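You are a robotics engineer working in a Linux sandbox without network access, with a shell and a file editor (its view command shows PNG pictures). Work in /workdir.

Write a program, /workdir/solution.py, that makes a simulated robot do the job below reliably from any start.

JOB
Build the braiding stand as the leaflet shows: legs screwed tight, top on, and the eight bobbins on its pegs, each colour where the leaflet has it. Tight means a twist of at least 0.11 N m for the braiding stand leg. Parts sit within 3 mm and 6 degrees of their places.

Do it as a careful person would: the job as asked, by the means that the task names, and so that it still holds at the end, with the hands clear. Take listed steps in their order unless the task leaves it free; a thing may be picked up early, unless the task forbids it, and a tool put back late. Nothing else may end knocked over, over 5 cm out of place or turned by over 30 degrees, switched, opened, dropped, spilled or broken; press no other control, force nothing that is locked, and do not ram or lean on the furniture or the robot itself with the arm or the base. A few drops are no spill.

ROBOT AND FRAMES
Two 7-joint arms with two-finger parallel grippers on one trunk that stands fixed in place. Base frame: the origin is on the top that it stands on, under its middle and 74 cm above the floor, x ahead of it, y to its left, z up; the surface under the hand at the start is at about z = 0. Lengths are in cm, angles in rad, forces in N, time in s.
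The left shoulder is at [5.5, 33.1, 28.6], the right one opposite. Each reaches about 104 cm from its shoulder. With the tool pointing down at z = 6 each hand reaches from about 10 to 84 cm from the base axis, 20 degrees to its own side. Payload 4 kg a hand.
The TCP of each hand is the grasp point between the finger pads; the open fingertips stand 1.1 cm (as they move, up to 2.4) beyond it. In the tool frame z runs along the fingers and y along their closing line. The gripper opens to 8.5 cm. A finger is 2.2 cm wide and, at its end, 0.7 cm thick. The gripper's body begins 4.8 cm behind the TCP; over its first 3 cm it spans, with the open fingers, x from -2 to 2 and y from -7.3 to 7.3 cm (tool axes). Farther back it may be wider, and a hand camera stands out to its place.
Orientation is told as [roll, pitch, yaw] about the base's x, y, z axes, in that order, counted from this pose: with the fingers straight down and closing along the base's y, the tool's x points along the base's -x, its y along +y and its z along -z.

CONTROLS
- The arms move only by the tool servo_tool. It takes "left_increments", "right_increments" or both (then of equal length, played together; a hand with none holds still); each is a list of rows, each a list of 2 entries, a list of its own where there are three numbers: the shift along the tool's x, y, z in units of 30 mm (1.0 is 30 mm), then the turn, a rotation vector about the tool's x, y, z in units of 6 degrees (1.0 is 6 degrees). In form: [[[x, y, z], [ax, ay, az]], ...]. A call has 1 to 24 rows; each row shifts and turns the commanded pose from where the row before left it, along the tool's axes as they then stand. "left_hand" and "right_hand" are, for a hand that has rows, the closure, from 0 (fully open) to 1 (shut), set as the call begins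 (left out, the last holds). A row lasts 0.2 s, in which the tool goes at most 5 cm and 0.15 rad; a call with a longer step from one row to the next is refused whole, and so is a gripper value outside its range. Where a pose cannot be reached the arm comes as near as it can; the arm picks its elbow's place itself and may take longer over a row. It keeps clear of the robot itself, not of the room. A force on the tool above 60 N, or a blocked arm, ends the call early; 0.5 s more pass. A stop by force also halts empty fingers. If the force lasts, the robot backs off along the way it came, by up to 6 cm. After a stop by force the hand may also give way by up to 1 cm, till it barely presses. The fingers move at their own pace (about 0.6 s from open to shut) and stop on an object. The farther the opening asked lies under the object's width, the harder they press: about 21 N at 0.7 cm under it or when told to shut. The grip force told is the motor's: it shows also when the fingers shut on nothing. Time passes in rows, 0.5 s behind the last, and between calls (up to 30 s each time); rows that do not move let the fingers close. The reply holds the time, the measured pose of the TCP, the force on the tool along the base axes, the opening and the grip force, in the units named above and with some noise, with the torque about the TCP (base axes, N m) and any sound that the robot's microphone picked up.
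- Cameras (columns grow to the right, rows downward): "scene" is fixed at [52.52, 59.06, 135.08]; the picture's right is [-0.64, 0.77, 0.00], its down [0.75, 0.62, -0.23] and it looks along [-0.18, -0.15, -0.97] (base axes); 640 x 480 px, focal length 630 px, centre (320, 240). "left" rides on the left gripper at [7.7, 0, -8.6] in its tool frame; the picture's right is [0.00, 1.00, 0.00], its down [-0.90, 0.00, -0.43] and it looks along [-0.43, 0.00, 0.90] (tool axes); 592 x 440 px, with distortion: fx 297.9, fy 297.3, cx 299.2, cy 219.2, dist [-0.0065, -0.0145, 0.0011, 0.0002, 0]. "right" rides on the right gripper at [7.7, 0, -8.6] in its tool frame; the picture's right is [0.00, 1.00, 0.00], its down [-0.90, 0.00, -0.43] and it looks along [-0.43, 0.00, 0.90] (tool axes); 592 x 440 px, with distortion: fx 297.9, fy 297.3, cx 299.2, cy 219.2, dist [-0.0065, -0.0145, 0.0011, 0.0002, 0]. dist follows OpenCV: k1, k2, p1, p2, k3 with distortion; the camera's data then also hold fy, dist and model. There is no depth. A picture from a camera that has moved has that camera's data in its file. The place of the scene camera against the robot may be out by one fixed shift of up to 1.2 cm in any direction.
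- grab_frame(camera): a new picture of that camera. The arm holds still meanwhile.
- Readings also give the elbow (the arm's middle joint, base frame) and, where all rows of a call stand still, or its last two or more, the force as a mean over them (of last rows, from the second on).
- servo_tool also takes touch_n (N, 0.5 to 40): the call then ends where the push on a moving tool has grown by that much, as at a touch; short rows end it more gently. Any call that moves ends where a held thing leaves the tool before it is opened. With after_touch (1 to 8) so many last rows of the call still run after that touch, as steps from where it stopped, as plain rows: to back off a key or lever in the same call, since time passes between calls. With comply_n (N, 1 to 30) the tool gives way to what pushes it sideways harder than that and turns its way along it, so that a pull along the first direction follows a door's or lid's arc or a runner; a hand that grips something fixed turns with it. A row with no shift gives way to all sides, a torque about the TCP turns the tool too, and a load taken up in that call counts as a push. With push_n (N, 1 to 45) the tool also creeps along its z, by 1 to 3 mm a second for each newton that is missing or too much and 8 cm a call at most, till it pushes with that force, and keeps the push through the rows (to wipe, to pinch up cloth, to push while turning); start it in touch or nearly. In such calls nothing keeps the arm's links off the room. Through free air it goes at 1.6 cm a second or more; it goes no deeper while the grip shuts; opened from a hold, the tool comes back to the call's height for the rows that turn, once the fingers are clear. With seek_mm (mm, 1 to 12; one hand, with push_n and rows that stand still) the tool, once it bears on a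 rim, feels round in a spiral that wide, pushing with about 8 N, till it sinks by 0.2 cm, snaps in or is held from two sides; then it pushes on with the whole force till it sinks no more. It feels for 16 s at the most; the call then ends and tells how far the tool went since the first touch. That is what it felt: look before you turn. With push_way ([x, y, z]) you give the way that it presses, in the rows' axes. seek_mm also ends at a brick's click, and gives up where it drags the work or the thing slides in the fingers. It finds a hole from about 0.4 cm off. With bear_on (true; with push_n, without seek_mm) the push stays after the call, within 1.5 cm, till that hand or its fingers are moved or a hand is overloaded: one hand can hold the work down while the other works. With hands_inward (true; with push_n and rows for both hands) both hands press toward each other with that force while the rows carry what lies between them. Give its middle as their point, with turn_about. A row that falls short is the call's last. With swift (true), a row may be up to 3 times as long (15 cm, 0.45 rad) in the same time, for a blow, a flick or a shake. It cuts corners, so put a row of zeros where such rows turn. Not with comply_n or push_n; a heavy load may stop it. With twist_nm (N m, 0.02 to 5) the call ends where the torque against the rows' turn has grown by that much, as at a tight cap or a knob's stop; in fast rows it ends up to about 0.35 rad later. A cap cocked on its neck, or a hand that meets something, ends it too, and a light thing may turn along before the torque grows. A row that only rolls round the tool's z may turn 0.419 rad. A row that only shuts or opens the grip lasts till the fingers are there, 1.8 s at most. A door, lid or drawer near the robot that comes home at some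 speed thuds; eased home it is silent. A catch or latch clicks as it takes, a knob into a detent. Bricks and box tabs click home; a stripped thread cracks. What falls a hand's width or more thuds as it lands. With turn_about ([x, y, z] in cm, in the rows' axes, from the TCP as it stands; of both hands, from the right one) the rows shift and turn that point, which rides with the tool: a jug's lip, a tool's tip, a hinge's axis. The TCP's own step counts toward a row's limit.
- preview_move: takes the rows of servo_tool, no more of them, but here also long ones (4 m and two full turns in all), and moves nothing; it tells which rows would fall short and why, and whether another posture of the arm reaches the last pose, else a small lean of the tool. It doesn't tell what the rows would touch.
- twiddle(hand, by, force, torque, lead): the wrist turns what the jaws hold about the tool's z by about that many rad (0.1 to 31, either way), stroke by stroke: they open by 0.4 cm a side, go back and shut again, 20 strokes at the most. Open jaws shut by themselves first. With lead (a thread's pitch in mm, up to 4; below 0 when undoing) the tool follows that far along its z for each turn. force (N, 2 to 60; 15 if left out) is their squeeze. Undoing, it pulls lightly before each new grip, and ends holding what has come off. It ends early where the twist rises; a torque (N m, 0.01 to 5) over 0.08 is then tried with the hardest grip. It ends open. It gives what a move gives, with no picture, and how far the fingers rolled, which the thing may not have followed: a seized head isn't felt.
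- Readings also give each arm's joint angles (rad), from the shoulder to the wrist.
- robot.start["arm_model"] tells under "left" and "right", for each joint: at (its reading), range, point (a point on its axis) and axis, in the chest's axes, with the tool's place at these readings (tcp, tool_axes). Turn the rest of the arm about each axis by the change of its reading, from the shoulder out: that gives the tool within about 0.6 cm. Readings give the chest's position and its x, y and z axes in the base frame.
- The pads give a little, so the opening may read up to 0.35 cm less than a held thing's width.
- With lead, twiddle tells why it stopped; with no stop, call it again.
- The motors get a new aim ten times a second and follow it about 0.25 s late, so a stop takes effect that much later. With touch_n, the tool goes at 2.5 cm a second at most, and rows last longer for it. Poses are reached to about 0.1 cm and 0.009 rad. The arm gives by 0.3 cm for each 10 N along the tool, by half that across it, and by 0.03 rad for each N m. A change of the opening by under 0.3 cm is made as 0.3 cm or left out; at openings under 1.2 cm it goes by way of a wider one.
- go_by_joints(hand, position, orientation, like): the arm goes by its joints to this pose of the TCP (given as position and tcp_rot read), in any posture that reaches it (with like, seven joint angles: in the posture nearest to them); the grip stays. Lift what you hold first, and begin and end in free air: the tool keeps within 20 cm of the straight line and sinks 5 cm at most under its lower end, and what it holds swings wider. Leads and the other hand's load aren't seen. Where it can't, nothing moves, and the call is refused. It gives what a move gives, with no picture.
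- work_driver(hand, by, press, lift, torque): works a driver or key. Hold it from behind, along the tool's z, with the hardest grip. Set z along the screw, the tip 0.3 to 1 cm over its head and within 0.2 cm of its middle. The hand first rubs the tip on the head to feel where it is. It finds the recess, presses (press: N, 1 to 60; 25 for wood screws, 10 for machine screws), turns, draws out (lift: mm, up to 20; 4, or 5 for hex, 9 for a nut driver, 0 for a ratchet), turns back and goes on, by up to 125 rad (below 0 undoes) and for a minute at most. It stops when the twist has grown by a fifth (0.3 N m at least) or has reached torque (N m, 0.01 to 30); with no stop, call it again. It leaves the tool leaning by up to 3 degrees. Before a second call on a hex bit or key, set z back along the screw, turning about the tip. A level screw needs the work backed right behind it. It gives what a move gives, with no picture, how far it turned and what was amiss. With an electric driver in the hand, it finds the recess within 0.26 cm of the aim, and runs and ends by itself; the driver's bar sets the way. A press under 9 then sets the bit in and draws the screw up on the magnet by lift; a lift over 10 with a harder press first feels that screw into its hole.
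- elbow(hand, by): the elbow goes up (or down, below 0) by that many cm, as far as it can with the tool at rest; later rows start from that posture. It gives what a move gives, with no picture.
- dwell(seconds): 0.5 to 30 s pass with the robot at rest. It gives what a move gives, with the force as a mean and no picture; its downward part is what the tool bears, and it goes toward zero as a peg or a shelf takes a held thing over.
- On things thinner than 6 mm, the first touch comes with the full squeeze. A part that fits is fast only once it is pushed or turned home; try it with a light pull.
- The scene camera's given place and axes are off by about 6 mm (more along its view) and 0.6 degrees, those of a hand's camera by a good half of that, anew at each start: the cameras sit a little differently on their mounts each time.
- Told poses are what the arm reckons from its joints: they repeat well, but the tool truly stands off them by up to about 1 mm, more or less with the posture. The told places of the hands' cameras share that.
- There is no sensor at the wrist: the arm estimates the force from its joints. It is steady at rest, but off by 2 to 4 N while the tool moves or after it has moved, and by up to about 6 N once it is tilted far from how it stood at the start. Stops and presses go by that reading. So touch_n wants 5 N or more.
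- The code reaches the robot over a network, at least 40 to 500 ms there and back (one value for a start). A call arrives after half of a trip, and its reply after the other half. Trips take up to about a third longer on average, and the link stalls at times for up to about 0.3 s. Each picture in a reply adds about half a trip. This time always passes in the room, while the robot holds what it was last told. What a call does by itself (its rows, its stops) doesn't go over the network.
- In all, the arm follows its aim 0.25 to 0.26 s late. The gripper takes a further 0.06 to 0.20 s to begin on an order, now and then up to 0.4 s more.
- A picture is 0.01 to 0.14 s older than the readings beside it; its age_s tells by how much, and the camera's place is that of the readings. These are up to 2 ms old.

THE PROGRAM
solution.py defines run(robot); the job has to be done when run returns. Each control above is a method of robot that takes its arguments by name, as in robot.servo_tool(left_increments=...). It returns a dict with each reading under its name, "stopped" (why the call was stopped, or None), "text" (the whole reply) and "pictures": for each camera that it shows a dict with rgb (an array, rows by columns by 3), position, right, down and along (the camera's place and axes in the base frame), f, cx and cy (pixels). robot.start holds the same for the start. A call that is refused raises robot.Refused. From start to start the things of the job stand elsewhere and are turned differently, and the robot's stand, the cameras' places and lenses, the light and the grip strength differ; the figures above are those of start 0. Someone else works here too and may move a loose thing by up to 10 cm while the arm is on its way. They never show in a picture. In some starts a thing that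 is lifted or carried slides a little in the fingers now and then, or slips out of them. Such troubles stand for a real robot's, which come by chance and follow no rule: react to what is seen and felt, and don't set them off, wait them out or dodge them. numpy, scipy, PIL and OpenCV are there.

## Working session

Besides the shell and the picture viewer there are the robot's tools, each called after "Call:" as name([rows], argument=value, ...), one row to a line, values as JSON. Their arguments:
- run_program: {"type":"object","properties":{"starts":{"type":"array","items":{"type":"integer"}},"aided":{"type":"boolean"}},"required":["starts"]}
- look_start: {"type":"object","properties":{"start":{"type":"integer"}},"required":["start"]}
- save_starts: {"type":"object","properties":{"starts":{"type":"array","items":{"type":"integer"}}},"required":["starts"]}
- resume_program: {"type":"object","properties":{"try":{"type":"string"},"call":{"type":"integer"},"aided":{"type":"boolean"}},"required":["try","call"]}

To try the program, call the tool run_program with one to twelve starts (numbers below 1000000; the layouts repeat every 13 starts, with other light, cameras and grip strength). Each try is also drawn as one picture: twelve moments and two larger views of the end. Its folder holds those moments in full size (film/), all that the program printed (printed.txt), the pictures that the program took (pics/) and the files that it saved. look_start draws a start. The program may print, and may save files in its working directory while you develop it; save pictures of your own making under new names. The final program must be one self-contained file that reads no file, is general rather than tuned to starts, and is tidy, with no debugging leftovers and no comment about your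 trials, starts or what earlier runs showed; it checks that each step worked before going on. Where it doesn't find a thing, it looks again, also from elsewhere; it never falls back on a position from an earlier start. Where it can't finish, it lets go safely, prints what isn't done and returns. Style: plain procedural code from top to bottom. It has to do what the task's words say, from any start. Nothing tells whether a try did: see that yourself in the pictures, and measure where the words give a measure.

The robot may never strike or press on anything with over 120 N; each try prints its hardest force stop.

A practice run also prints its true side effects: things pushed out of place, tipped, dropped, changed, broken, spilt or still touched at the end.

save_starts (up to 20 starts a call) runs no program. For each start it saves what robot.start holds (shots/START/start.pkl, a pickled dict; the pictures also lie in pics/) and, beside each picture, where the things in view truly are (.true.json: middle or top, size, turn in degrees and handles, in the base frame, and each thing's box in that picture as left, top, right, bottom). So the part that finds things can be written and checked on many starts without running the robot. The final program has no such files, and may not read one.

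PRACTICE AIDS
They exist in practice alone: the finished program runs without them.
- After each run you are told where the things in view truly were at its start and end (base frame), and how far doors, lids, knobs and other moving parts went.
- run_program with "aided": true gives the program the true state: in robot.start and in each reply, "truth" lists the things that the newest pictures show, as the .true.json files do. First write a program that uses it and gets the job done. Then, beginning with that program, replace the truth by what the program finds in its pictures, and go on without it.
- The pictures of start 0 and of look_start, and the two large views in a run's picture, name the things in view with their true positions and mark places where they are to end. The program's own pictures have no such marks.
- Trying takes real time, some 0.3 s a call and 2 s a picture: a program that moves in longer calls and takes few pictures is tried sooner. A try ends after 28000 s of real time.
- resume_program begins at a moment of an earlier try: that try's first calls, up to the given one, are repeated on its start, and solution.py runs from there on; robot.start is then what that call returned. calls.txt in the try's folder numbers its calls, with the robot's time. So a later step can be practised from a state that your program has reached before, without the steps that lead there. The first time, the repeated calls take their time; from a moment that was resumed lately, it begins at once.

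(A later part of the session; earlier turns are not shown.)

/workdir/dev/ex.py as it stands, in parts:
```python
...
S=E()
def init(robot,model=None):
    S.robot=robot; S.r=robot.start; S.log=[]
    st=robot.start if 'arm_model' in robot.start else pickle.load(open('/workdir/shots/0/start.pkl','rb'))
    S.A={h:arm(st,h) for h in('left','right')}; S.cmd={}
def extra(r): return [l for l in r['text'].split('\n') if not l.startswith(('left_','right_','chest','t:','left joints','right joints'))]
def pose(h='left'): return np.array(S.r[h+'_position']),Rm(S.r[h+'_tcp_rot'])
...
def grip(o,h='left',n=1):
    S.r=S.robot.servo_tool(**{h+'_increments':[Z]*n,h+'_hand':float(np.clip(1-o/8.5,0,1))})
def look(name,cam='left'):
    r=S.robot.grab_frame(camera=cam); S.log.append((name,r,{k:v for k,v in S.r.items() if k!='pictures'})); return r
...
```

View /workdir/v/a.png

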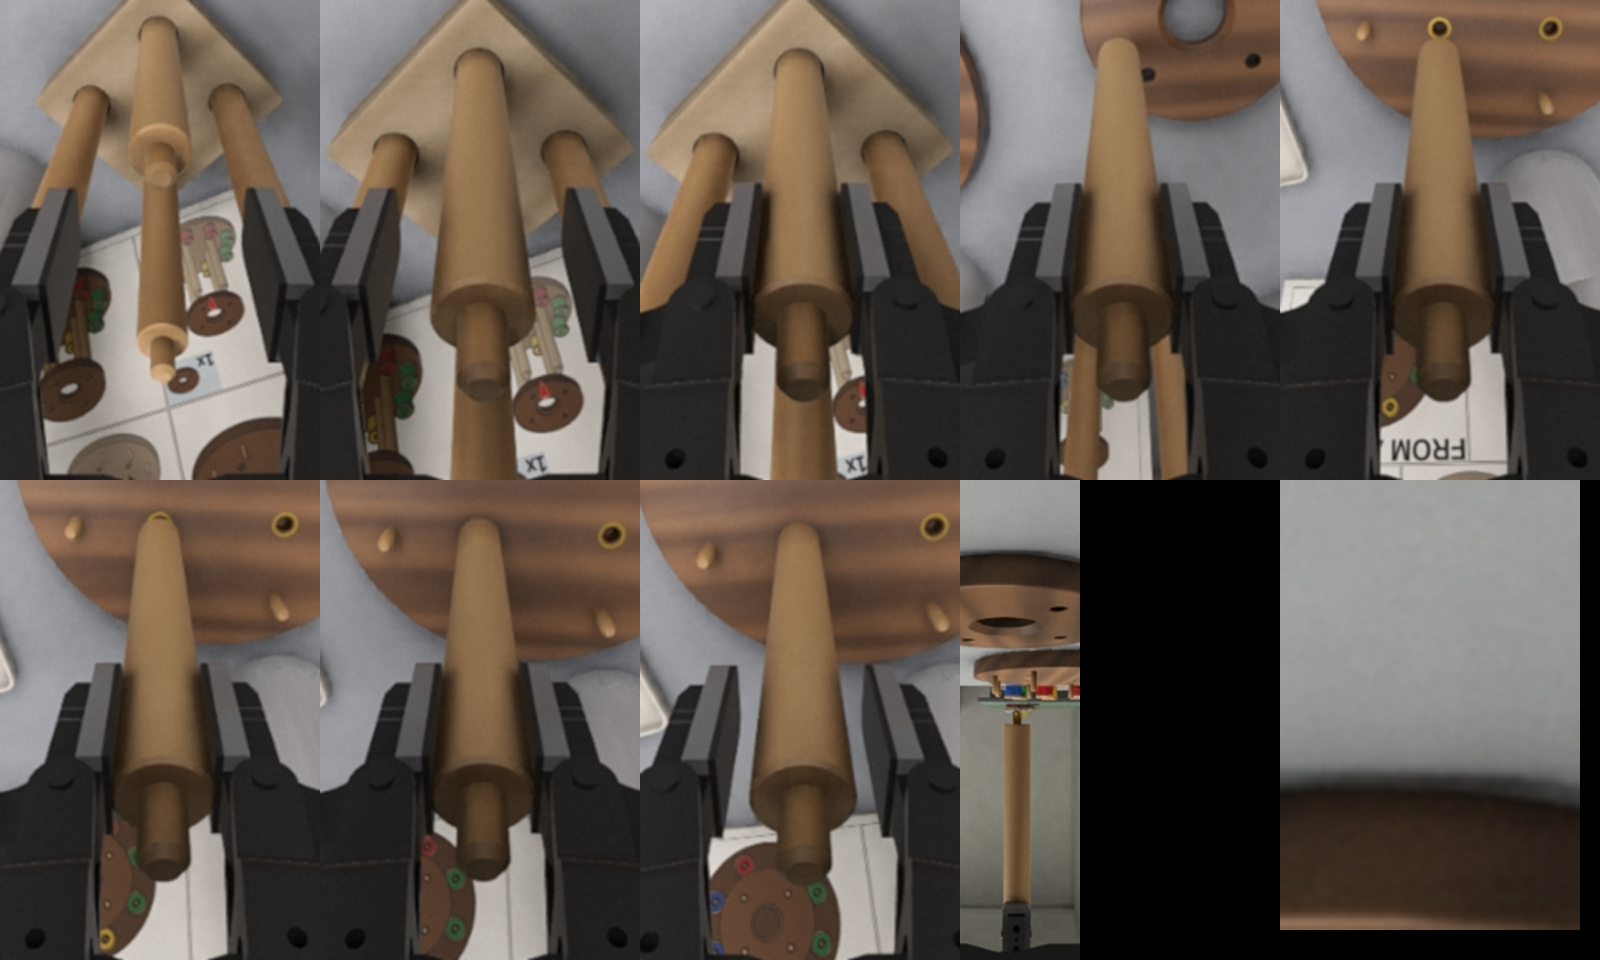

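```bash
cd /workdir; ls -l --time-style=full-iso runs/006_start0/{solution.py,film.png}; cat runs/006_start0/calls.txt | tail -9; cat > solution.py <<'EOF'
import sys; sys.path.insert(0,'/workdir/dev')
from ex import *
def yaw(tag):
    r=look(tag); c=r['pictures']['left']
    print('   ',tag,[(t['centre'],t['yaw']) for t in r['truth'] if t['name'].endswith(('stand leg','foot')) and t['centre'][1]>30],'cam az',round(np.degrees(np.arctan2(c['right'][1],c['right'][0])),1))
def run(robot):
    init(robot)
    grip(0); yaw('0')
    def roll(a,n,**kw):
        S.r=robot.servo_tool(left_increments=[[[0,0,0],[0,0,a/n/np.radians(6)]]]*n,**kw); r=S.r
        print('roll',a,r['t'],r['left_tcp_rot'][2],'Tz',r['left_torque'][2],r['left_contact_force'],r['left_gripper_force'],extra(r))
    for i in range(6): roll(-0.1,2); yaw('u')
    for i in range(12): roll(0.1,2); yaw('t')
    for i in range(4): roll(-0.1,2); yaw('u')
    grip(3.2)
    for i in range(3): roll(-0.1,2)
    for i in range(3): roll(0.1,2)
EOF
```

```text
-rw-r--r-- 1 agent agent 1174491 1970-01-01 00:00:00.000000000 +0000 runs/006_start0/film.png
-rw-r--r-- 1 agent agent    1354 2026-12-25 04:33:22.996630790 +0000 runs/006_start0/solution.py
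21 39.6 s grab_frame
22 41.9 s servo_tool
23 42.1 s grab_frame
24 102.1 s twiddle
25 102.3 s grab_frame
26 139.7 s twiddle
27 139.8 s grab_frame
28 141.2 s servo_tool
29 141.3 s grab_frame
```

Call:
resume_program(try="runs/006_start0", call=26, aided=true)

```text
start 0: the program ran to its end; ended at 176 s after 53 calls; force stops 0; side effects: none; picture: runs/007_start0/film.png
truly, at the start (base frame, cm): braiding stand foot middle [24.5, 38.0, 2.3], turned 90.0 degrees; braiding stand top middle [30.7, 10.9, 0.8], turned 98.0 degrees; braiding bobbin middle [16.7, 64.6, 2.1], turned 102.0 degrees; braiding bobbin middle [31.0, 61.1, 2.1], turned 142.0 degrees; braiding bobbin middle [23.1, 66.1, 2.1], turned -178.0 degrees; braiding bobbin middle [11.6, 56.8, 2.1], turned -138.0 degrees; braiding bobbin middle [29.5, 67.5, 2.1], turned -98.0 degrees; braiding bobbin middle [10.2, 63.2, 2.1], turned -58.0 degrees; braiding bobbin middle [18.1, 58.2, 2.1], turned -18.0 degrees; braiding bobbin middle [24.5, 59.6, 2.1], turned 22.0 degrees; braiding stand leg middle [13.9, 15.0, 11.1], turned 111.0 degrees; braiding stand leg middle [7.9, 12.7, 11.1], turned 111.0 degrees; braiding stand leg middle [11.5, 21.0, 11.1], turned 111.0 degrees; braiding stand leg middle [5.6, 18.7, 11.1], turned 111.0 degrees; bobbin tray middle [20.6, 62.1, 0.7], turned 102.0 degrees; swift knob middle [23.0, -25.5, 1.0], turned 90.0 degrees
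truly, at the end (base frame, cm): braiding stand foot middle [24.4, 38.0, 2.3], turned 90.0 degrees; braiding stand top middle [30.7, 10.9, 0.8], turned 98.0 degrees; braiding bobbin middle [16.7, 64.6, 2.1], turned 102.0 degrees; braiding bobbin middle [31.0, 61.1, 2.1], turned 142.0 degrees; braiding bobbin middle [23.1, 66.1, 2.1], turned -178.0 degrees; braiding bobbin middle [11.6, 56.8, 2.1], turned -138.0 degrees; braiding bobbin middle [29.5, 67.5, 2.1], turned -98.0 degrees; braiding bobbin middle [10.2, 63.2, 2.1], turned -58.0 degrees; braiding bobbin middle [18.1, 58.2, 2.1], turned -18.0 degrees; braiding bobbin middle [24.5, 59.6, 2.1], turned 22.0 degrees; braiding stand leg middle [20.7, 41.7, 11.4], turned 148.0 degrees; braiding stand leg middle [7.9, 12.7, 11.1], turned 111.0 degrees; braiding stand leg middle [11.5, 21.0, 11.1], turned 111.0 degrees; braiding stand leg middle [5.6, 18.7, 11.1], turned 111.0 degrees; swift knob middle [23.0, -25.5, 1.0], turned 90.0 degrees; bobbin tray middle [20.6, 62.1, 0.7], turned 102.0 degrees
, 2.3], 90.0), ([20.7, 41.7, 11.5], 171.0)] cam az -62.3
roll 0.1 149.9 -2.758 Tz -0.06 [1.0, -2.2, 0.8] 20.5 []
    t [([24.4, 38.0, 2.3], 90.0), ([20.7, 41.7, 11.5], 166.0)] cam az -68.0
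roll 0.1 151.2 -2.856 Tz -0.06 [-0.2, -1.6, 1.0] 20.6 []
    t [([24.4, 38.0, 2.3], 90.0), ([20.7, 41.7, 11.5], 160.0)] cam az -73.7
roll 0.1 152.5 -2.957 Tz 0.08 [-0.1, -1.6, 2.0] 20.7 []
    t [([24.4, 38.0, 2.3], 90.0), ([20.7, 41.7, 11.5], 154.0)] cam az -79.5
roll 0.1 153.7 -3.054 Tz 0.09 [0.8, -2.1, 2.0] 20.9 []
    t [([24.4, 38.0, 2.3], 90.0), ([20.7, 41.7, 11.4], 149.0)] cam az -85.0
roll 0.1 155.0 3.128 Tz 0.17 [0.0, -2.3, 1.8] 21.4 []
    t [([24.4, 38.0, 2.3], 90.0), ([20.7, 41.7, 11.4], 145.0)] cam az -90.8
roll 0.1 156.2 3.033 Tz 0.01 [0.2, -2.0, 1.9] 21.4 []
    t [([24.4, 38.0, 2.3], 90.0), ([20.7, 41.7, 11.4], 142.0)] cam az -96.3
roll 0.1 157.5 2.934 Tz 0.06 [-1.1, -2.7, 1.7] 21.3 []
    t [([24.4, 38.0, 2.3], 90.0), ([20.7, 41.7, 11.4], 137.0)] cam az -102.0
roll 0.1 158.8 2.832 Tz 0.26 [-1.4, -3.5, 1.1] 20.7 []
    t [([24.4, 38.0, 2.3], 90.0), ([20.7, 41.7, 11.4], 135.0)] cam az -107.7
roll 0.1 160.0 2.728 Tz 0.05 [-1.0, -3.7, 0.5] 20.7 []
    t [([24.4, 38.0, 2.3], 90.0), ([20.7, 41.7, 11.4], 135.0)] cam az -113.7
roll 0.1 161.3 2.629 Tz -0.08 [-1.3, -3.0, 1.6] 20.9 []
    t [([24.4, 38.0, 2.3], 90.0), ([20.7, 41.7, 11.4], 135.0)] cam az -119.4
roll 0.1 162.6 2.534 Tz 0.07 [-1.9, -2.8, 1.1] 21.2 []
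    t [([24.4, 38.0, 2.3], 90.0), ([20.7, 41.7, 11.4], 135.0)] cam az -124.8
roll 0.1 163.8 2.435 Tz 0.03 [-1.4, -2.8, 0.9] 20.9 []
    t [([24.4, 38.0, 2.3], 90.0), ([20.7, 41.7, 11.4], 135.0)] cam az -130.6
roll -0.1 165.1 2.522 Tz -0.12 [-0.7, -2.4, 1.1] 20.6 []
    u [([24.4, 38.0, 2.3], 90.0), ([20.7, 41.7, 11.4], 135.0)] cam az -125.5
roll -0.1 166.3 2.62 Tz -0.15 [-0.5, -2.3, 1.4] 21.1 []
    u [([24.4, 38.0, 2.3], 90.0), ([20.7, 41.7, 11.4], 136.0)] cam az -119.9
roll -0.1 167.6 2.719 Tz -0.17 [-1.0, -2.4, 1.9] 20.9 []
    u [([24.4, 38.0, 2.3], 90.0), ([20.7, 41.7, 11.4], 142.0)] cam az -114.3
roll -0.1 168.8 2.824 Tz -0.1 [-0.9, -2.3, 2.0] 20.9 []
    u [([24.4, 38.0, 2.3], 90.0), ([20.7, 41.7, 11.4], 148.0)] cam az -108.2
roll -0.1 171.1 2.925 Tz -0.03 [-1.2, -3.1, 2.4] 0.1 []
roll -0.1 172.2 3.027 Tz 0.0 [-1.0, -2.8, 1.8] 0.0 []
roll -0.1 173.3 3.124 Tz 0.09 [-1.1, -2.6, 2.8] 0.0 []
roll 0.1 174.3 3.026 Tz 0.01 [-2.2, -2.3, 2.5] 0.0 []
roll 0.1 175.4 2.926 Tz -0.06 [-2.2, -1.8, 2.9] 0.1 []
roll 0.1 176.4 2.827 Tz 0.02 [-1.6, -2.1, 2.6] 0.0 []
```

```bash
cd /workdir; paste - - < $(ls -d runs/*/ | tail -1)printed.txt | cut -c1-200 | head -14
```

```text
    0 [([24.4, 38.0, 2.3], 90.0), ([20.7, 41.7, 11.4], 140.0)] cam az -96.7	roll -0.1 142.2 3.115 Tz -0.3 [-0.3, -2.9, 1.6] 20.6 []
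    u [([24.4, 38.0, 2.3], 90.0), ([20.7, 41.7, 11.4], 142.0)] cam az -91.5	roll -0.1 143.5 -3.061 Tz -0.24 [-1.3, -2.4, 1.6] 20.6 []
    u [([24.4, 38.0, 2.3], 90.0), ([20.7, 41.7, 11.4], 148.0)] cam az -85.5	roll -0.1 144.9 -2.956 Tz 0.16 [-1.2, -3.9, 2.1] 20.4 []
    u [([24.4, 38.0, 2.3], 90.0), ([20.7, 41.7, 11.4], 154.0)] cam az -79.5	roll -0.1 146.2 -2.862 Tz 0.11 [-0.6, -4.1, 2.7] 21.0 []
    u [([24.4, 38.0, 2.3], 90.0), ([20.7, 41.7, 11.5], 160.0)] cam az -74.1	roll -0.1 147.4 -2.756 Tz 0.04 [-1.3, -4.4, 2.6] 20.7 []
    u [([24.4, 38.0, 2.3], 90.0), ([20.7, 41.8, 11.5], 166.0)] cam az -68.0	roll -0.1 148.7 -2.658 Tz -0.25 [-0.1, -3.4, 2.0] 21.3 []
    u [([24.4, 38.0, 2.3], 90.0), ([20.7, 41.7, 11.5], 171.0)] cam az -62.3	roll 0.1 149.9 -2.758 Tz -0.06 [1.0, -2.2, 0.8] 20.5 []
    t [([24.4, 38.0, 2.3], 90.0), ([20.7, 41.7, 11.5], 166.0)] cam az -68.0	roll 0.1 151.2 -2.856 Tz -0.06 [-0.2, -1.6, 1.0] 20.6 []
    t [([24.4, 38.0, 2.3], 90.0), ([20.7, 41.7, 11.5], 160.0)] cam az -73.7	roll 0.1 152.5 -2.957 Tz 0.08 [-0.1, -1.6, 2.0] 20.7 []
    t [([24.4, 38.0, 2.3], 90.0), ([20.7, 41.7, 11.5], 154.0)] cam az -79.5	roll 0.1 153.7 -3.054 Tz 0.09 [0.8, -2.1, 2.0] 20.9 []
    t [([24.4, 38.0, 2.3], 90.0), ([20.7, 41.7, 11.4], 149.0)] cam az -85.0	roll 0.1 155.0 3.128 Tz 0.17 [0.0, -2.3, 1.8] 21.4 []
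    t [([24.4, 38.0, 2.3], 90.0), ([20.7, 41.7, 11.4], 145.0)] cam az -90.8	roll 0.1 156.2 3.033 Tz 0.01 [0.2, -2.0, 1.9] 21.4 []
    t [([24.4, 38.0, 2.3], 90.0), ([20.7, 41.7, 11.4], 142.0)] cam az -96.3	roll 0.1 157.5 2.934 Tz 0.06 [-1.1, -2.7, 1.7] 21.3 []
    t [([24.4, 38.0, 2.3], 90.0), ([20.7, 41.7, 11.4], 137.0)] cam az -102.0	roll 0.1 158.8 2.832 Tz 0.26 [-1.4, -3.5, 1.1] 20.7 []
```

```bash
cd /workdir; mkdir -p src; cat > src/a_head.py <<'EOF'
"""Build the braiding stand: four legs, eight bobbins, then the top.

The left arm does the work and finds everything with its own camera.
Lengths are in cm, angles in rad, all in the base frame unless said otherwise.
A "stance" is a tool pose with a level closing line: (x, y, z, azimuth, tilt).
The azimuth is the side that the camera is on; a negative tilt lifts that side.
"""
from types import SimpleNamespace

import cv2
import numpy as np
from scipy.sparse.csgraph import dijkstra
from scipy.spatial.transform import Rotation

# The kit.
FOOT_R, FOOT_H = 11.8, 2.2
LEG_CIRCLE, PEG_CIRCLE = 5.2, 9.3
PEG_R, PEG_TOP = 0.4, 4.6
LEG_R, LEG_BODY, STUD, TENON, TENON_R = 1.1, 18.0, 1.1, 1.6, 0.5
PITCH, THREAD = 0.125, 0.375
RACK_H, RACK_SHOULDER = 4.4, 19.9
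BOBBIN_R, BOBBIN_H, LABEL_R, TRAY_FLOOR = 1.8, 3.4, 1.4, 0.4
TOP_R, TOP_H, TOP_BORE, TOP_HOLE = 7.8, 1.6, 2.0, 0.55

# The arm.
UPPER_ARM, FOREARM, WRIST = 42.1, 31.4, 30.95
FULL_OPENING = 8.5
UP = np.array([0.0, 0.0, 1.0])
DOWN_POSE = np.diag([-1.0, 1.0, -1.0])
STILL = [[0, 0, 0], [0, 0, 0]]


class Trouble(Exception):
    """A step did not work."""


EOF
cat > src/b_plan.py <<'EOF'
# ---------------------------------------------------------------- geometry

def wrap(angle, period=2 * np.pi):
    return (angle + period / 2) % period - period / 2


def heading(angle):
    angle = np.asarray(angle, float)
    return np.stack([np.cos(angle), np.sin(angle), 0 * angle], -1)


def turn(vector):
    return Rotation.from_rotvec(vector).as_matrix()


def turn_between(a, b):
    """The rotation vector that takes axes a to axes b, in a's frame."""
    return Rotation.from_matrix(a.T @ b).as_rotvec()


def axes_of(stance):
    stance = np.asarray(stance, float)
    side, tilt = heading(stance[..., 3]), stance[..., 4, None]
    x = side * np.cos(tilt) - UP * np.sin(tilt)
    z = -side * np.sin(tilt) - UP * np.cos(tilt)
    return np.stack([x, np.cross(z, x), z], -1)


def stance_at(point, azimuth, tilt, offset=(0, 0, 0)):
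    """The stance that puts the tool-frame point `offset` at `point`."""
    stance = np.array([*point, azimuth, tilt], float)
    stance[:3] -= axes_of(stance) @ offset
    return stance


def raised(stance, by):
    return stance + [0, 0, by, 0, 0]


def ring(pose, radius, count):
    """Places spread round a disc's pose (x, y, yaw), half a step off its yaw."""
    angles = pose[2] + (np.arange(count) + 0.5) * 2 * np.pi / count
    return pose[:2] + radius * heading(angles)[:, :2]


# ---------------------------------------------------------------- planning

def joints_for(job, stances):
    """Joint angles of the left arm with its elbow up, and the slack to their limits."""
    stances = np.atleast_2d(stances)
    axes = axes_of(stances)
    wrist = stances[:, :3] - WRIST * axes[:, :, 2] - job.shoulder
    bearing = np.arctan2(wrist[:, 1], wrist[:, 0])
    span = np.linalg.norm(wrist, axis=1)
    bend = np.arccos(np.clip((span ** 2 - UPPER_ARM ** 2 - FOREARM ** 2) / (2 * UPPER_ARM * FOREARM), -1, 1))
    lean = np.arccos(wrist[:, 2] / span) - np.arctan2(FOREARM * np.sin(bend), UPPER_ARM + FOREARM * np.cos(bend))
    forearm = Rotation.from_euler("ZY", np.stack([bearing, lean + bend], 1)).as_matrix()
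    hand = forearm.transpose(0, 2, 1) @ axes
    twist = np.arctan2(hand[:, 1, 2], hand[:, 0, 2])
    flex = np.arccos(np.clip(hand[:, 2, 2], -1, 1))
    roll = np.arctan2(-hand[:, 2, 1], hand[:, 2, 0])
    slack = np.min([2.49 - bend, bend - 0.3, 1.97 - flex, flex - 0.2, 2.4 - abs(twist), 2.92 - abs(roll),
                    2.4 - abs(bearing), (np.hypot(wrist[:, 0], wrist[:, 1]) - 11) / 20], axis=0)
    return np.stack([-bearing, lean, 0 * lean, bend, twist, flex, roll], 1), slack


def unwound(job, stance):
    """The same stance, with the whole turns of its azimuth as the wrist has to make them."""
    joints = joints_for(job, stance)[0][0]
    near = -joints[0] - joints[4] - joints[6]
    return np.array([*stance[:3], near + wrap(stance[3] - near), stance[4]])


def fingertip(opening):
    return np.interp(opening, [3.5, 5, 6.5, 8.5], [2.4, 2.25, 1.9, 1.1])


def hand_balls(opening):
    """The hand as balls (x, y, z, radius) in the tool frame."""
    half, tip = opening / 2, fingertip(opening)
    elbow = np.array([np.interp(opening, [0, 3.5, 8.5], [5.1, 5.8, 6.1]), np.interp(opening, [0, 3.5, 8.5], [-6.4, -7, -8.5])])
    balls = [(5, 0, -11.3, 1), (5.9, 0, -15, 2.3), (0, 0, -31, 5.5)] + [(0, 0, z, 3.9) for z in np.arange(-12.5, -28, -3)]
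    for s in (-1, 1):
        for x in (-0.7, 0.7):
            balls += [(x, s * (half + 0.35), tip - z, 0.4) for z in (0.4, 1.4)]
            balls += [(x, s * (half + 0.9), tip - z, 0.45) for z in (1.0, 1.8, 2.6, 3.4)]
        balls += [(0, s * (half + 0.75), tip - z, 0.6) for z in (1.2, 2.4)]
        for y, z in np.linspace([half + 1.7, tip - 4.7], elbow, 5):
            balls.append((0, s * y, z, 1.2 if z > -4 else 0.95))
        for y, z in np.linspace([half + 1.0, tip - 4.5], [1.3, -7.6], 4):
            balls += [(x, s * y, z, 0.8) for x in (-1.2, 1.2)]
        balls += [(0, s * 3.8, -8.2, 1.6), (0, s, -6.6, 1.9), (0, s * 2, -8.6, 2), (s * 2.2, 0, -11.2, 1.8),
                  (-4.3, s * 0.8, -9, 1.5), (-4.3, s * 0.8, -11, 1.5), (8, s * 0.7, -9.6, 1.9), (5.9, s * 2.4, -15, 2.3)]
    return np.array(balls)


def obstacles(job):
    """Everything known to stand on the table, as posts (x, y, radius, bottom, top)."""
    x, y, z = job.shoulder
    posts = [(x, y, 5.7, 0, 75), (x, y, 7.3, z - 7, z + 9), (-2, 0, 7.5, 0, 100)]
    if job.foot is not None:
        posts.append((*job.foot[:2], FOOT_R, 0, FOOT_H))
        for k, peg in enumerate(ring(job.foot, PEG_CIRCLE, 8)):
            posts.append((*peg, BOBBIN_R, 0, FOOT_H + BOBBIN_H) if k in job.pegged else (*peg, PEG_R, 0, PEG_TOP))
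        posts += [(*ring(job.foot, LEG_CIRCLE, 4)[k], LEG_R, 0, FOOT_H + LEG_BODY + TENON) for k in job.screwed]
        if job.topped:
            posts.append((*job.foot[:2], TOP_R, FOOT_H + LEG_BODY, FOOT_H + LEG_BODY + TOP_H))
    if job.top is not None:
        posts.append((*job.top[:2], TOP_R, 0, TOP_H))
    posts += [(*hole, 3.7, 0, RACK_H) for hole in job.rack]
    posts += [(*leg, LEG_R, 0, RACK_SHOULDER + TENON) for leg in job.legs]
    posts += [(*bobbin.at[:2], BOBBIN_R, 0, bobbin.at[2]) for bobbin in job.bobbins]
    return np.array(posts)


def clearance(stances, balls, posts):
    """The narrowest gap between the balls and the posts, the table or the leaflet behind the arm."""
    stances = np.atleast_2d(stances)
    at = (stances[:, None, :3] + balls[:, :3] @ axes_of(stances).transpose(0, 2, 1)).astype(np.float32)
    gap = np.minimum(at[..., 2], 0.94 * at[..., 0] + 0.33 * np.minimum(at[..., 2], 34))
    for x, y, radius, bottom, top in posts.astype(np.float32):
        out = np.hypot(at[..., 0] - x, at[..., 1] - y) - radius
        over = np.maximum(at[..., 2] - top, bottom - at[..., 2])
        gap = np.minimum(gap, np.minimum(np.maximum(out, over), 0) + np.hypot(out.clip(0), over.clip(0)))
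    return (gap - balls[:, 3]).min(1)


def distance(a, b):
    return np.linalg.norm((a - b) * [1, 1, 1, 12, 20], axis=-1)


def find_route(job, start, goal, balls):
    """The shortest chain of stances from start to goal that keeps clear and in reach."""
    posts = obstacles(job)
    ends = np.array([start, goal])
    end_gap, end_slack = clearance(ends, balls, posts), joints_for(job, ends)[1]

    def good(stances):
        away = distance(stances[:, None], ends)
        gap = np.minimum(1.6, (end_gap - 0.2 + 0.12 * away).min(1))
        slack = np.minimum(0, (end_slack - 0.02 + 0.004 * away).min(1))
        return (clearance(stances, balls, posts) >= gap) & (joints_for(job, stances)[1] >= slack)

    def open_way(a, b):
        stances = np.linspace(a, b, int(distance(a, b) / 1.2) + 3)
        return abs(np.diff(joints_for(job, stances)[0], axis=0)).max() < 0.6 and good(stances).all()

    if open_way(start, goal):
        return [start, goal]
    random = np.random.default_rng(len(posts))
    for count in (250, 900):
        nodes = []
        for end in ends:
            back = -axes_of(end)[:, 2]
            nodes += [end + [*(back * [b, b, 0] + UP * u), 0, 0] for b in (0, 4, 8, 13) for u in (0, 3, 8, 14, 22) if b or u]
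        mixed = start + random.random((count, 1)) * (goal - start) + random.normal(size=(count, 5)) * [7, 7, 0, 0.4, 0.15]
        mixed[:, 2] += 24 * random.random(count) ** 2
        nodes = np.vstack([nodes, mixed])
        nodes = np.vstack([ends, nodes[good(nodes)]])
        cost = distance(nodes[:, None], nodes)
        cost = cost * (1 + cost / 60) * (1 + (nodes[:, None, 2] + nodes[:, 2]) / 60) + 3
        tried = set()
        for _ in range(3 * count):
            before = dijkstra(cost, indices=1, return_predecessors=True)[1]
            if before[0] < 0:
                break
            chain = [0]
            while chain[-1] != 1:
                chain.append(before[chain[-1]])
            for a, b in zip(chain, chain[1:]):
                if (a, b) not in tried and not open_way(nodes[a], nodes[b]):
                    cost[a, b] = cost[b, a] = 0
                    break
                tried.add((a, b))
            else:
                return list(nodes[chain])
    raise Trouble("there is no clear way for the hand")


def rate_stances(job, point, tilts, offset, opening, lift, posts):
    """Stances that put `offset` on `point`, from all sides, each with the room it has there and `lift` higher."""
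    stances = np.array([stance_at(point, azimuth, tilt, offset) for tilt in tilts for azimuth in np.radians(np.arange(0, 360, 4))])
    slack = np.min([joints_for(job, raised(stances, by))[1] for by in (0, lift)], axis=0)
    stances, slack = stances[slack > 0], slack[slack > 0]
    if not len(stances):
        return stances, slack
    room = np.min([clearance(raised(stances, by), hand_balls(opening), posts) for by in (0, lift / 2, lift)], axis=0)
    return stances, np.minimum(room, 0.3 + 5 * slack)


EOF
cat > dev/layouts.py <<'EOF'
import json, pickle, numpy as np
from types import SimpleNamespace as NS
def load_src():
    import glob, types, sys
    m=types.ModuleType('sol'); code=''.join(open(f).read() for f in sorted(glob.glob('/workdir/src/*.py')))
    open('/tmp/sol_cat.py','w').write(code)
    exec(compile(code,'/tmp/sol_cat.py','exec'),m.__dict__); return m
def rot(a): a=np.radians(a); return np.array([[np.cos(a),-np.sin(a)],[np.sin(a),np.cos(a)]])
def layout(s):
    th={}
    for c in ['scene','left','right']:
        for t in json.load(open(f'/workdir/shots/{s%13}/pics/000_{c}.true.json'))['things']: th[(t['name'],tuple(t['centre']))]=t
    g=lambda n:[t for t in th.values() if t['name']==n]
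    f=g('braiding stand foot')[0]; tp=g('braiding stand top')[0]; tr=g('bobbin tray')[0]
    legs=[np.array(t['centre'][:2]) for t in g('braiding stand leg')]
    if len(legs)<4:
        r=g('stand leg rack')[0]; legs=[np.array(r['centre'][:2])+rot(r['yaw'])@[a,b] for a in(-3.2,3.2) for b in(-3.2,3.2)]
    cols=[('yellow',-9.9,-3.3),('red',-3.3,-3.3),('red',3.3,-3.3),('blue',9.9,-3.3),('green',-9.9,3.3),('blue',-3.3,3.3),('yellow',3.3,3.3),('green',9.9,3.3)]
    bob=[NS(colour=c,at=np.array([*(np.array(tr['centre'][:2])+rot(tr['yaw']-90)@[a,b]),3.8])) for c,a,b in cols]
    return NS(shoulder=np.array([6,33,28.6]),foot=np.array([*f['centre'][:2],np.radians(f['yaw']-90)]),top=np.array([*tp['centre'][:2],np.radians(tp['yaw']-90)]),
              legs=legs,rack=list(legs),bobbins=bob,pegged=set(),screwed=set(),topped=False)
EOF
cat > dev/t_plan.py <<'EOF'
import sys,time; sys.path.insert(0,'/workdir/dev')
from layouts import *
m=load_src()
job=layout(0)
print(np.round(m.joints_for(job,np.array([[21+1.8*0,34.4,26,np.radians(95),np.radians(-55)],[40,35,30,np.pi/2,0]]))[0],2))
plan={3:'yellow',4:'yellow',1:'blue',2:'blue',0:'red',7:'red',5:'green',6:'green'}
off=(0,0,1.6)
for s in range(13):
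    job=layout(s); job.legs=[]; job.screwed={0,1,2,3}; out=[]; t0=time.time()
    for k,c in plan.items():
        peg=m.ring(job.foot,m.PEG_CIRCLE,8)[k]
        S,room=m.rate_stances(job,[*peg,2.2+2.1],np.radians([-65,-58,-50,-42,-34,-25]),off,4.2,4,m.obstacles(job))
        best=None
        for tilt in np.unique(S[:,4]):
            sel=np.where(S[:,4]==tilt)[0]; i=sel[np.argmax(room[sel])]; pl=m.unwound(job,S[i])
            for b in [b for b in job.bobbins if b.colour==c]:
                rest=job.bobbins; job.bobbins=[x for x in rest if x is not b]
                P,pr=m.rate_stances(job,b.at-[0,0,1.3],[tilt],off,5.2,4,m.obstacles(job)); job.bobbins=rest
                if not len(P): continue
                P=np.array([m.unwound(job,p) for p in P])
                q=m.joints_for(job,P)[0]; dq=np.abs(q-m.joints_for(job,pl)[0])[:,[4,6]].sum(1)
                sc=2*min(room[i],1.0)+np.minimum(pr,0.8)-0.1*dq; j=np.argmax(sc)
                if best is None or sc[j]>best[0]: best=(sc[j],b,P[j],pl,room[i],pr[j])
        _,b,pk,pl,r1,r2=best; job.bobbins=[x for x in job.bobbins if x is not b]
        ax=m.axes_of(pk); balls=np.vstack([m.hand_balls(3.6),[[*(np.array(off)+ax.T@[0,0,z]),1.9] for z in(-0.9,0.1)]])
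        try: n=m.find_route(job,m.raised(pk,5),m.raised(pl,4),balls); n='%d/z%.0f'%(len(n),max(x[2] for x in n))
        except m.Trouble: n='NONE'
        out.append('%d:t%.0f r%.2f p%.1f %s'%(k,np.degrees(pl[4]),r1,r2,n)); job.pegged.add(k)
    print(s,'|'.join(out),'%.0fs'%(time.time()-t0))
EOF
python3 dev/t_plan.py
```

```text
[[ 0.95  0.27  0.    2.25  0.43  1.52 -2.84]
 [-0.06  0.1   0.    1.78  0.    1.26 -1.51]]Traceback (most recent call last):
  File "/workdir/dev/t_plan.py", line 24, in <module>
    _,b,pk,pl,r1,r2=best; job.bobbins=[x for x in job.bobbins if x is not b]
    ^^^^^^^^^^^^^^^
TypeError: cannot unpack non-iterable NoneType object
```

```bash
cd /workdir; cat > /tmp/t.py <<'EOF'
import sys,time; sys.path.insert(0,'/workdir/dev')
from layouts import *
m=load_src()
job=layout(0); job.legs=[]; job.screwed={0,1,2,3}
for k in range(8):
    peg=m.ring(job.foot,m.PEG_CIRCLE,8)[k]; out=[]
    for t in [-65,-50,-42,-34,-25,-15,0,15]:
        S,room=m.rate_stances(job,[*peg,4.3],np.radians([t]),(0,0,1.6),4.2,4,m.obstacles(job))
        out.append('%d: %s'%(t,'-' if not len(S) else '%.2f@%d'%(room.max(),np.degrees(S[np.argmax(room),3]))))
    print(k,np.round(peg,1),' | '.join(out))
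for b in job.bobbins:
    out=[]; rest=job.bobbins; job.bobbins=[x for x in rest if x is not b]
    for t in [-65,-50,-42,-34,-25,-15,0,15]:
        S,room=m.rate_stances(job,b.at-[0,0,1.3],np.radians([t]),(0,0,1.6),5.2,4,m.obstacles(job))
        out.append('%d: %s'%(t,'-' if not len(S) else '%.2f@%d'%(room.max(),np.degrees(S[np.argmax(room),3]))))
    job.bobbins=rest; print(b.colour,np.round(b.at[:2],1),' | '.join(out))
EOF
python3 /tmp/t.py
```

```text
0 [33.1 41.6] -65: -1.57@324 | -50: 0.35@132 | -42: 0.54@128 | -34: 0.81@128 | -25: 0.62@239 | -15: -0.65@92 | 0: -0.08@40 | 15: 0.97@0
1 [28.1 46.6] -65: 0.35@336 | -50: - | -42: 0.33@280 | -34: 0.59@284 | -25: 0.08@320 | -15: -0.63@184 | 0: -0.08@36 | 15: 0.98@92
2 [20.9 46.6] -65: -2.89@100 | -50: - | -42: - | -34: - | -25: -0.49@300 | -15: -0.72@180 | 0: - | 15: 0.76@76
3 [15.9 41.6] -65: - | -50: - | -42: - | -34: - | -25: - | -15: - | 0: - | 15: -
4 [15.9 34.4] -65: - | -50: - | -42: - | -34: - | -25: - | -15: - | 0: - | 15: -
5 [20.9 29.4] -65: -3.96@44 | -50: - | -42: - | -34: - | -25: - | -15: - | 0: - | 15: -
6 [28.1 29.4] -65: -0.30@48 | -50: - | -42: - | -34: - | -25: -0.39@124 | -15: -0.75@124 | 0: - | 15: 0.87@324
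7 [33.1 34.4] -65: -1.19@59 | -50: - | -42: 0.43@116 | -34: 0.65@119 | -25: 0.62@119 | -15: -0.65@268 | 0: -0.08@44 | 15: 0.97@0
yellow [11.6 56.8] -65: -3.36@132 | -50: - | -42: - | -34: - | -25: 0.62@328 | -15: 1.04@312 | 0: - | 15: 1.42@56
red [18.1 58.2] -65: -3.55@116 | -50: - | -42: 0.37@180 | -34: 0.61@172 | -25: 1.07@164 | -15: 1.17@324 | 0: 0.53@0 | 15: 1.42@56
red [24.5 59.6] -65: -0.03@280 | -50: 0.54@176 | -42: 0.68@176 | -34: 0.95@172 | -25: 1.26@164 | -15: 1.65@152 | 0: 1.02@40 | 15: 1.65@332
blue [31.  60.9] -65: 0.84@168 | -50: 1.01@156 | -42: 1.23@152 | -34: 1.54@136 | -25: 1.62@140 | -15: 1.72@144 | 0: 1.55@52 | 15: 1.72@324
green [10.2 63.3] -65: -3.13@136 | -50: 0.43@196 | -42: 0.60@192 | -34: 0.85@192 | -25: 1.40@340 | -15: 1.72@324 | 0: 0.82@8 | 15: 1.72@144
blue [16.7 64.6] -65: 0.33@292 | -50: 0.66@184 | -42: 0.80@188 | -34: 0.94@348 | -25: 1.26@344 | -15: 1.65@332 | 0: 1.13@44 | 15: 1.65@152
yellow [23.1 66. ] -65: 0.69@288 | -50: 0.83@188 | -42: 0.86@192 | -34: 1.05@352 | -25: 1.26@344 | -15: 1.65@332 | 0: 1.52@52 | 15: 1.65@52
green [29.6 67.4] -65: 0.71@288 | -50: 0.85@284 | -42: 0.86@192 | -34: 1.05@352 | -25: 1.30@132 | -15: 1.65@332 | 0: 1.83@148 | 15: 1.72@52
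```

```bash
cd /workdir; python3 - <<'EOF'
s=open('src/b_plan.py').read()
s=s.replace('''def joints_for(job, stances):
    """Joint angles of the left arm with its elbow up, and the slack to their limits."""''','''def joints_for(job, stances, flipped):
    """Joint angles of the left arm, elbow up and wrist plain or flipped, and the slack to their limits."""''')
s=s.replace('''    twist = np.arctan2(hand[:, 1, 2], hand[:, 0, 2])
    flex = np.arccos(np.clip(hand[:, 2, 2], -1, 1))
    roll = np.arctan2(-hand[:, 2, 1], hand[:, 2, 0])
    slack = np.min([2.49 - bend, bend - 0.3, 1.97 - flex, flex - 0.2, 2.4 - abs(twist), 2.92 - abs(roll),''','''    sign = -1 if flipped else 1
    twist = np.arctan2(sign * hand[:, 1, 2], sign * hand[:, 0, 2])
    flex = np.arccos(np.clip(hand[:, 2, 2], -1, 1))
    roll = np.arctan2(-sign * hand[:, 2, 1], sign * hand[:, 2, 0])
    slack = np.min([2.49 - bend, bend - 0.3, 1.97 - flex, flex - 0.2, 2.9 - abs(twist), 2.9 - abs(roll),''')
s=s.replace("bend, twist, flex, roll], 1), slack","bend, twist, sign * flex, roll], 1), slack")
s=s.replace("def rate_stances(job, point, tilts, offset, opening, lift, posts):","def rate_stances(job, point, tilts, offset, opening, lift, posts, flipped):").replace("joints_for(job, raised(stances, by))[1]","joints_for(job, raised(stances, by), flipped)[1]")
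open('src/b_plan.py','w').write(s)
EOF
cat > /tmp/t.py <<'EOF'
import sys,time; sys.path.insert(0,'/workdir/dev')
from layouts import *
m=load_src()
job=layout(0); job.legs=[]; job.screwed={0,1,2,3}
def row(pt,o,ts):
    out=[]
    for t in ts:
        S,room=m.rate_stances(job,pt,np.radians([t]),(0,0,1.6),o,4,m.obstacles(job),True); s='%d:'%t
        if len(S):
            tw=m.joints_for(job,S,True)[0][:,4]
            for g in(tw>0,tw<0): s+=' -' if not g.any() else ' %.2f@%d'%(room[g].max(),np.degrees(S[g][np.argmax(room[g]),3]))
        out.append(s)
    return ' | '.join(out)
for k in range(8):
    peg=m.ring(job.foot,m.PEG_CIRCLE,8)[k]; print(k,np.round(peg,1),row([*peg,4.3],4.2,[-68,-60,-50,-42,-34,-25]))
for b in job.bobbins[0::3]:
    rest=job.bobbins; job.bobbins=[x for x in rest if x is not b]
    print(b.colour,np.round(b.at[:2],1),row(b.at-[0,0,1.3],5.2,[-68,-60,-50,-42,-34,-25])); job.bobbins=rest
job.rack=[]
print('worst yellow-peg room by foot place')
for y in range(26,44,2):
    out=[]
    for x in (23,24.5,26,27.5,29):
        job.foot=np.array([x,y,0.]); w=[]
        for k in(3,4):
            peg=m.ring(job.foot,m.PEG_CIRCLE,8)[k]
            S,room=m.rate_stances(job,[*peg,4.3],np.radians([-62,-55,-48,-40]),(0,0,1.6),4.2,4,m.obstacles(job),True); w.append(room.max())
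        out.append('%5.2f'%min(w))
    print(y,*out)
EOF
python3 /tmp/t.py
```

```text
0 [33.1 41.6] -68: 0.91@244 0.93@148 | -60: 0.84@244 0.93@124 | -50: 0.76@244 0.95@119 | -42: 0.68@244 0.99@124 | -34: 0.60@244 1.03@128 | -25: 0.46@244 0.28@124
1 [28.1 46.6] -68: 0.36@328 0.35@176 | -60: 0.93@264 0.35@176 | -50: 0.95@268 0.32@176 | -42: 0.99@268 -0.17@172 | -34: 1.03@272 -0.53@172 | -25: 0.08@320 -1.18@168
2 [20.9 46.6] -68: -0.59@304 -1.06@176 | -60: 0.75@304 -1.27@180 | -50: 0.95@284 -1.55@180 | -42: 0.99@284 -1.39@180 | -34: 1.03@284 -0.59@176 | -25: -0.26@308 -0.31@180
3 [15.9 41.6] -68: 0.70@300 -1.50@124 | -60: 0.93@300 -1.73@119 | -50: 0.94@300 -1.81@164 | -42: 0.70@296 -2.08@164 | -34: 0.42@288 -2.52@164 | -25:
4 [15.9 34.4] -68: -0.35@284 0.29@100 | -60: -0.64@284 0.29@100 | -50: -0.91@284 0.01@100 | -42: -1.50@264 -1.30@112 | -34: -3.95@239 -2.19@136 | -25:
5 [20.9 29.4] -68: -1.12@292 0.93@92 | -60: -1.76@212 0.93@84 | -50: -1.81@252 0.95@80 | -42: -1.94@252 0.99@96 | -34: -2.47@232 0.82@104 | -25: -3.08@224 -0.56@119
6 [28.1 29.4] -68: -0.94@208 0.93@59 | -60: -1.17@208 0.93@64 | -50: -1.17@239 0.95@72 | -42: -1.34@232 0.99@80 | -34: -1.68@220 1.03@88 | -25: -1.54@216 -0.26@128
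7 [33.1 34.4] -68: 0.51@220 0.93@116 | -60: 0.93@236 0.93@119 | -50: 0.95@236 0.95@124 | -42: 0.90@236 0.99@124 | -34: 0.78@236 0.95@124 | -25: 0.28@236 0.62@119
yellow [11.6 56.8] -68: -0.73@292 -1.09@160 | -60: -0.28@292 -0.31@172 | -50: 0.42@296 0.81@192 | -42: 0.53@300 0.95@176 | -34: 0.78@308 1.05@172 | -25: 1.06@320 0.90@176
blue [31.  60.9] -68: -0.39@280 0.98@112 | -60: 0.33@280 1.39@128 | -50: 0.85@284 1.43@132 | -42: 0.85@284 1.48@132 | -34: 0.85@280 1.54@136 | -25: 0.97@328 1.62@140
yellow [23.1 66. ] -68: 0.66@288 -0.26@192 | -60: 0.85@284 0.46@192 | -50: 0.81@288 0.85@192 | -42: 0.95@356 0.86@192 | -34: 1.05@352 0.84@188 | -25: 1.26@344 0.97@148
worst yellow-peg room by foot place
26 -0.59  0.09  0.36  0.38  0.42
28 -0.59  0.30  0.37  0.47  0.51
30 -0.50  0.36  0.42  0.51  0.62
32 -0.06  0.39  0.42  0.51  0.61
34 -0.06  0.39  0.46  0.56  0.63
36 -0.50  0.36  0.42  0.50  0.61
38 -0.59  0.30  0.37  0.60  0.64
40 -0.18  0.41  0.64  0.72  0.72
42  0.69  0.86  0.90  0.90  0.90
```

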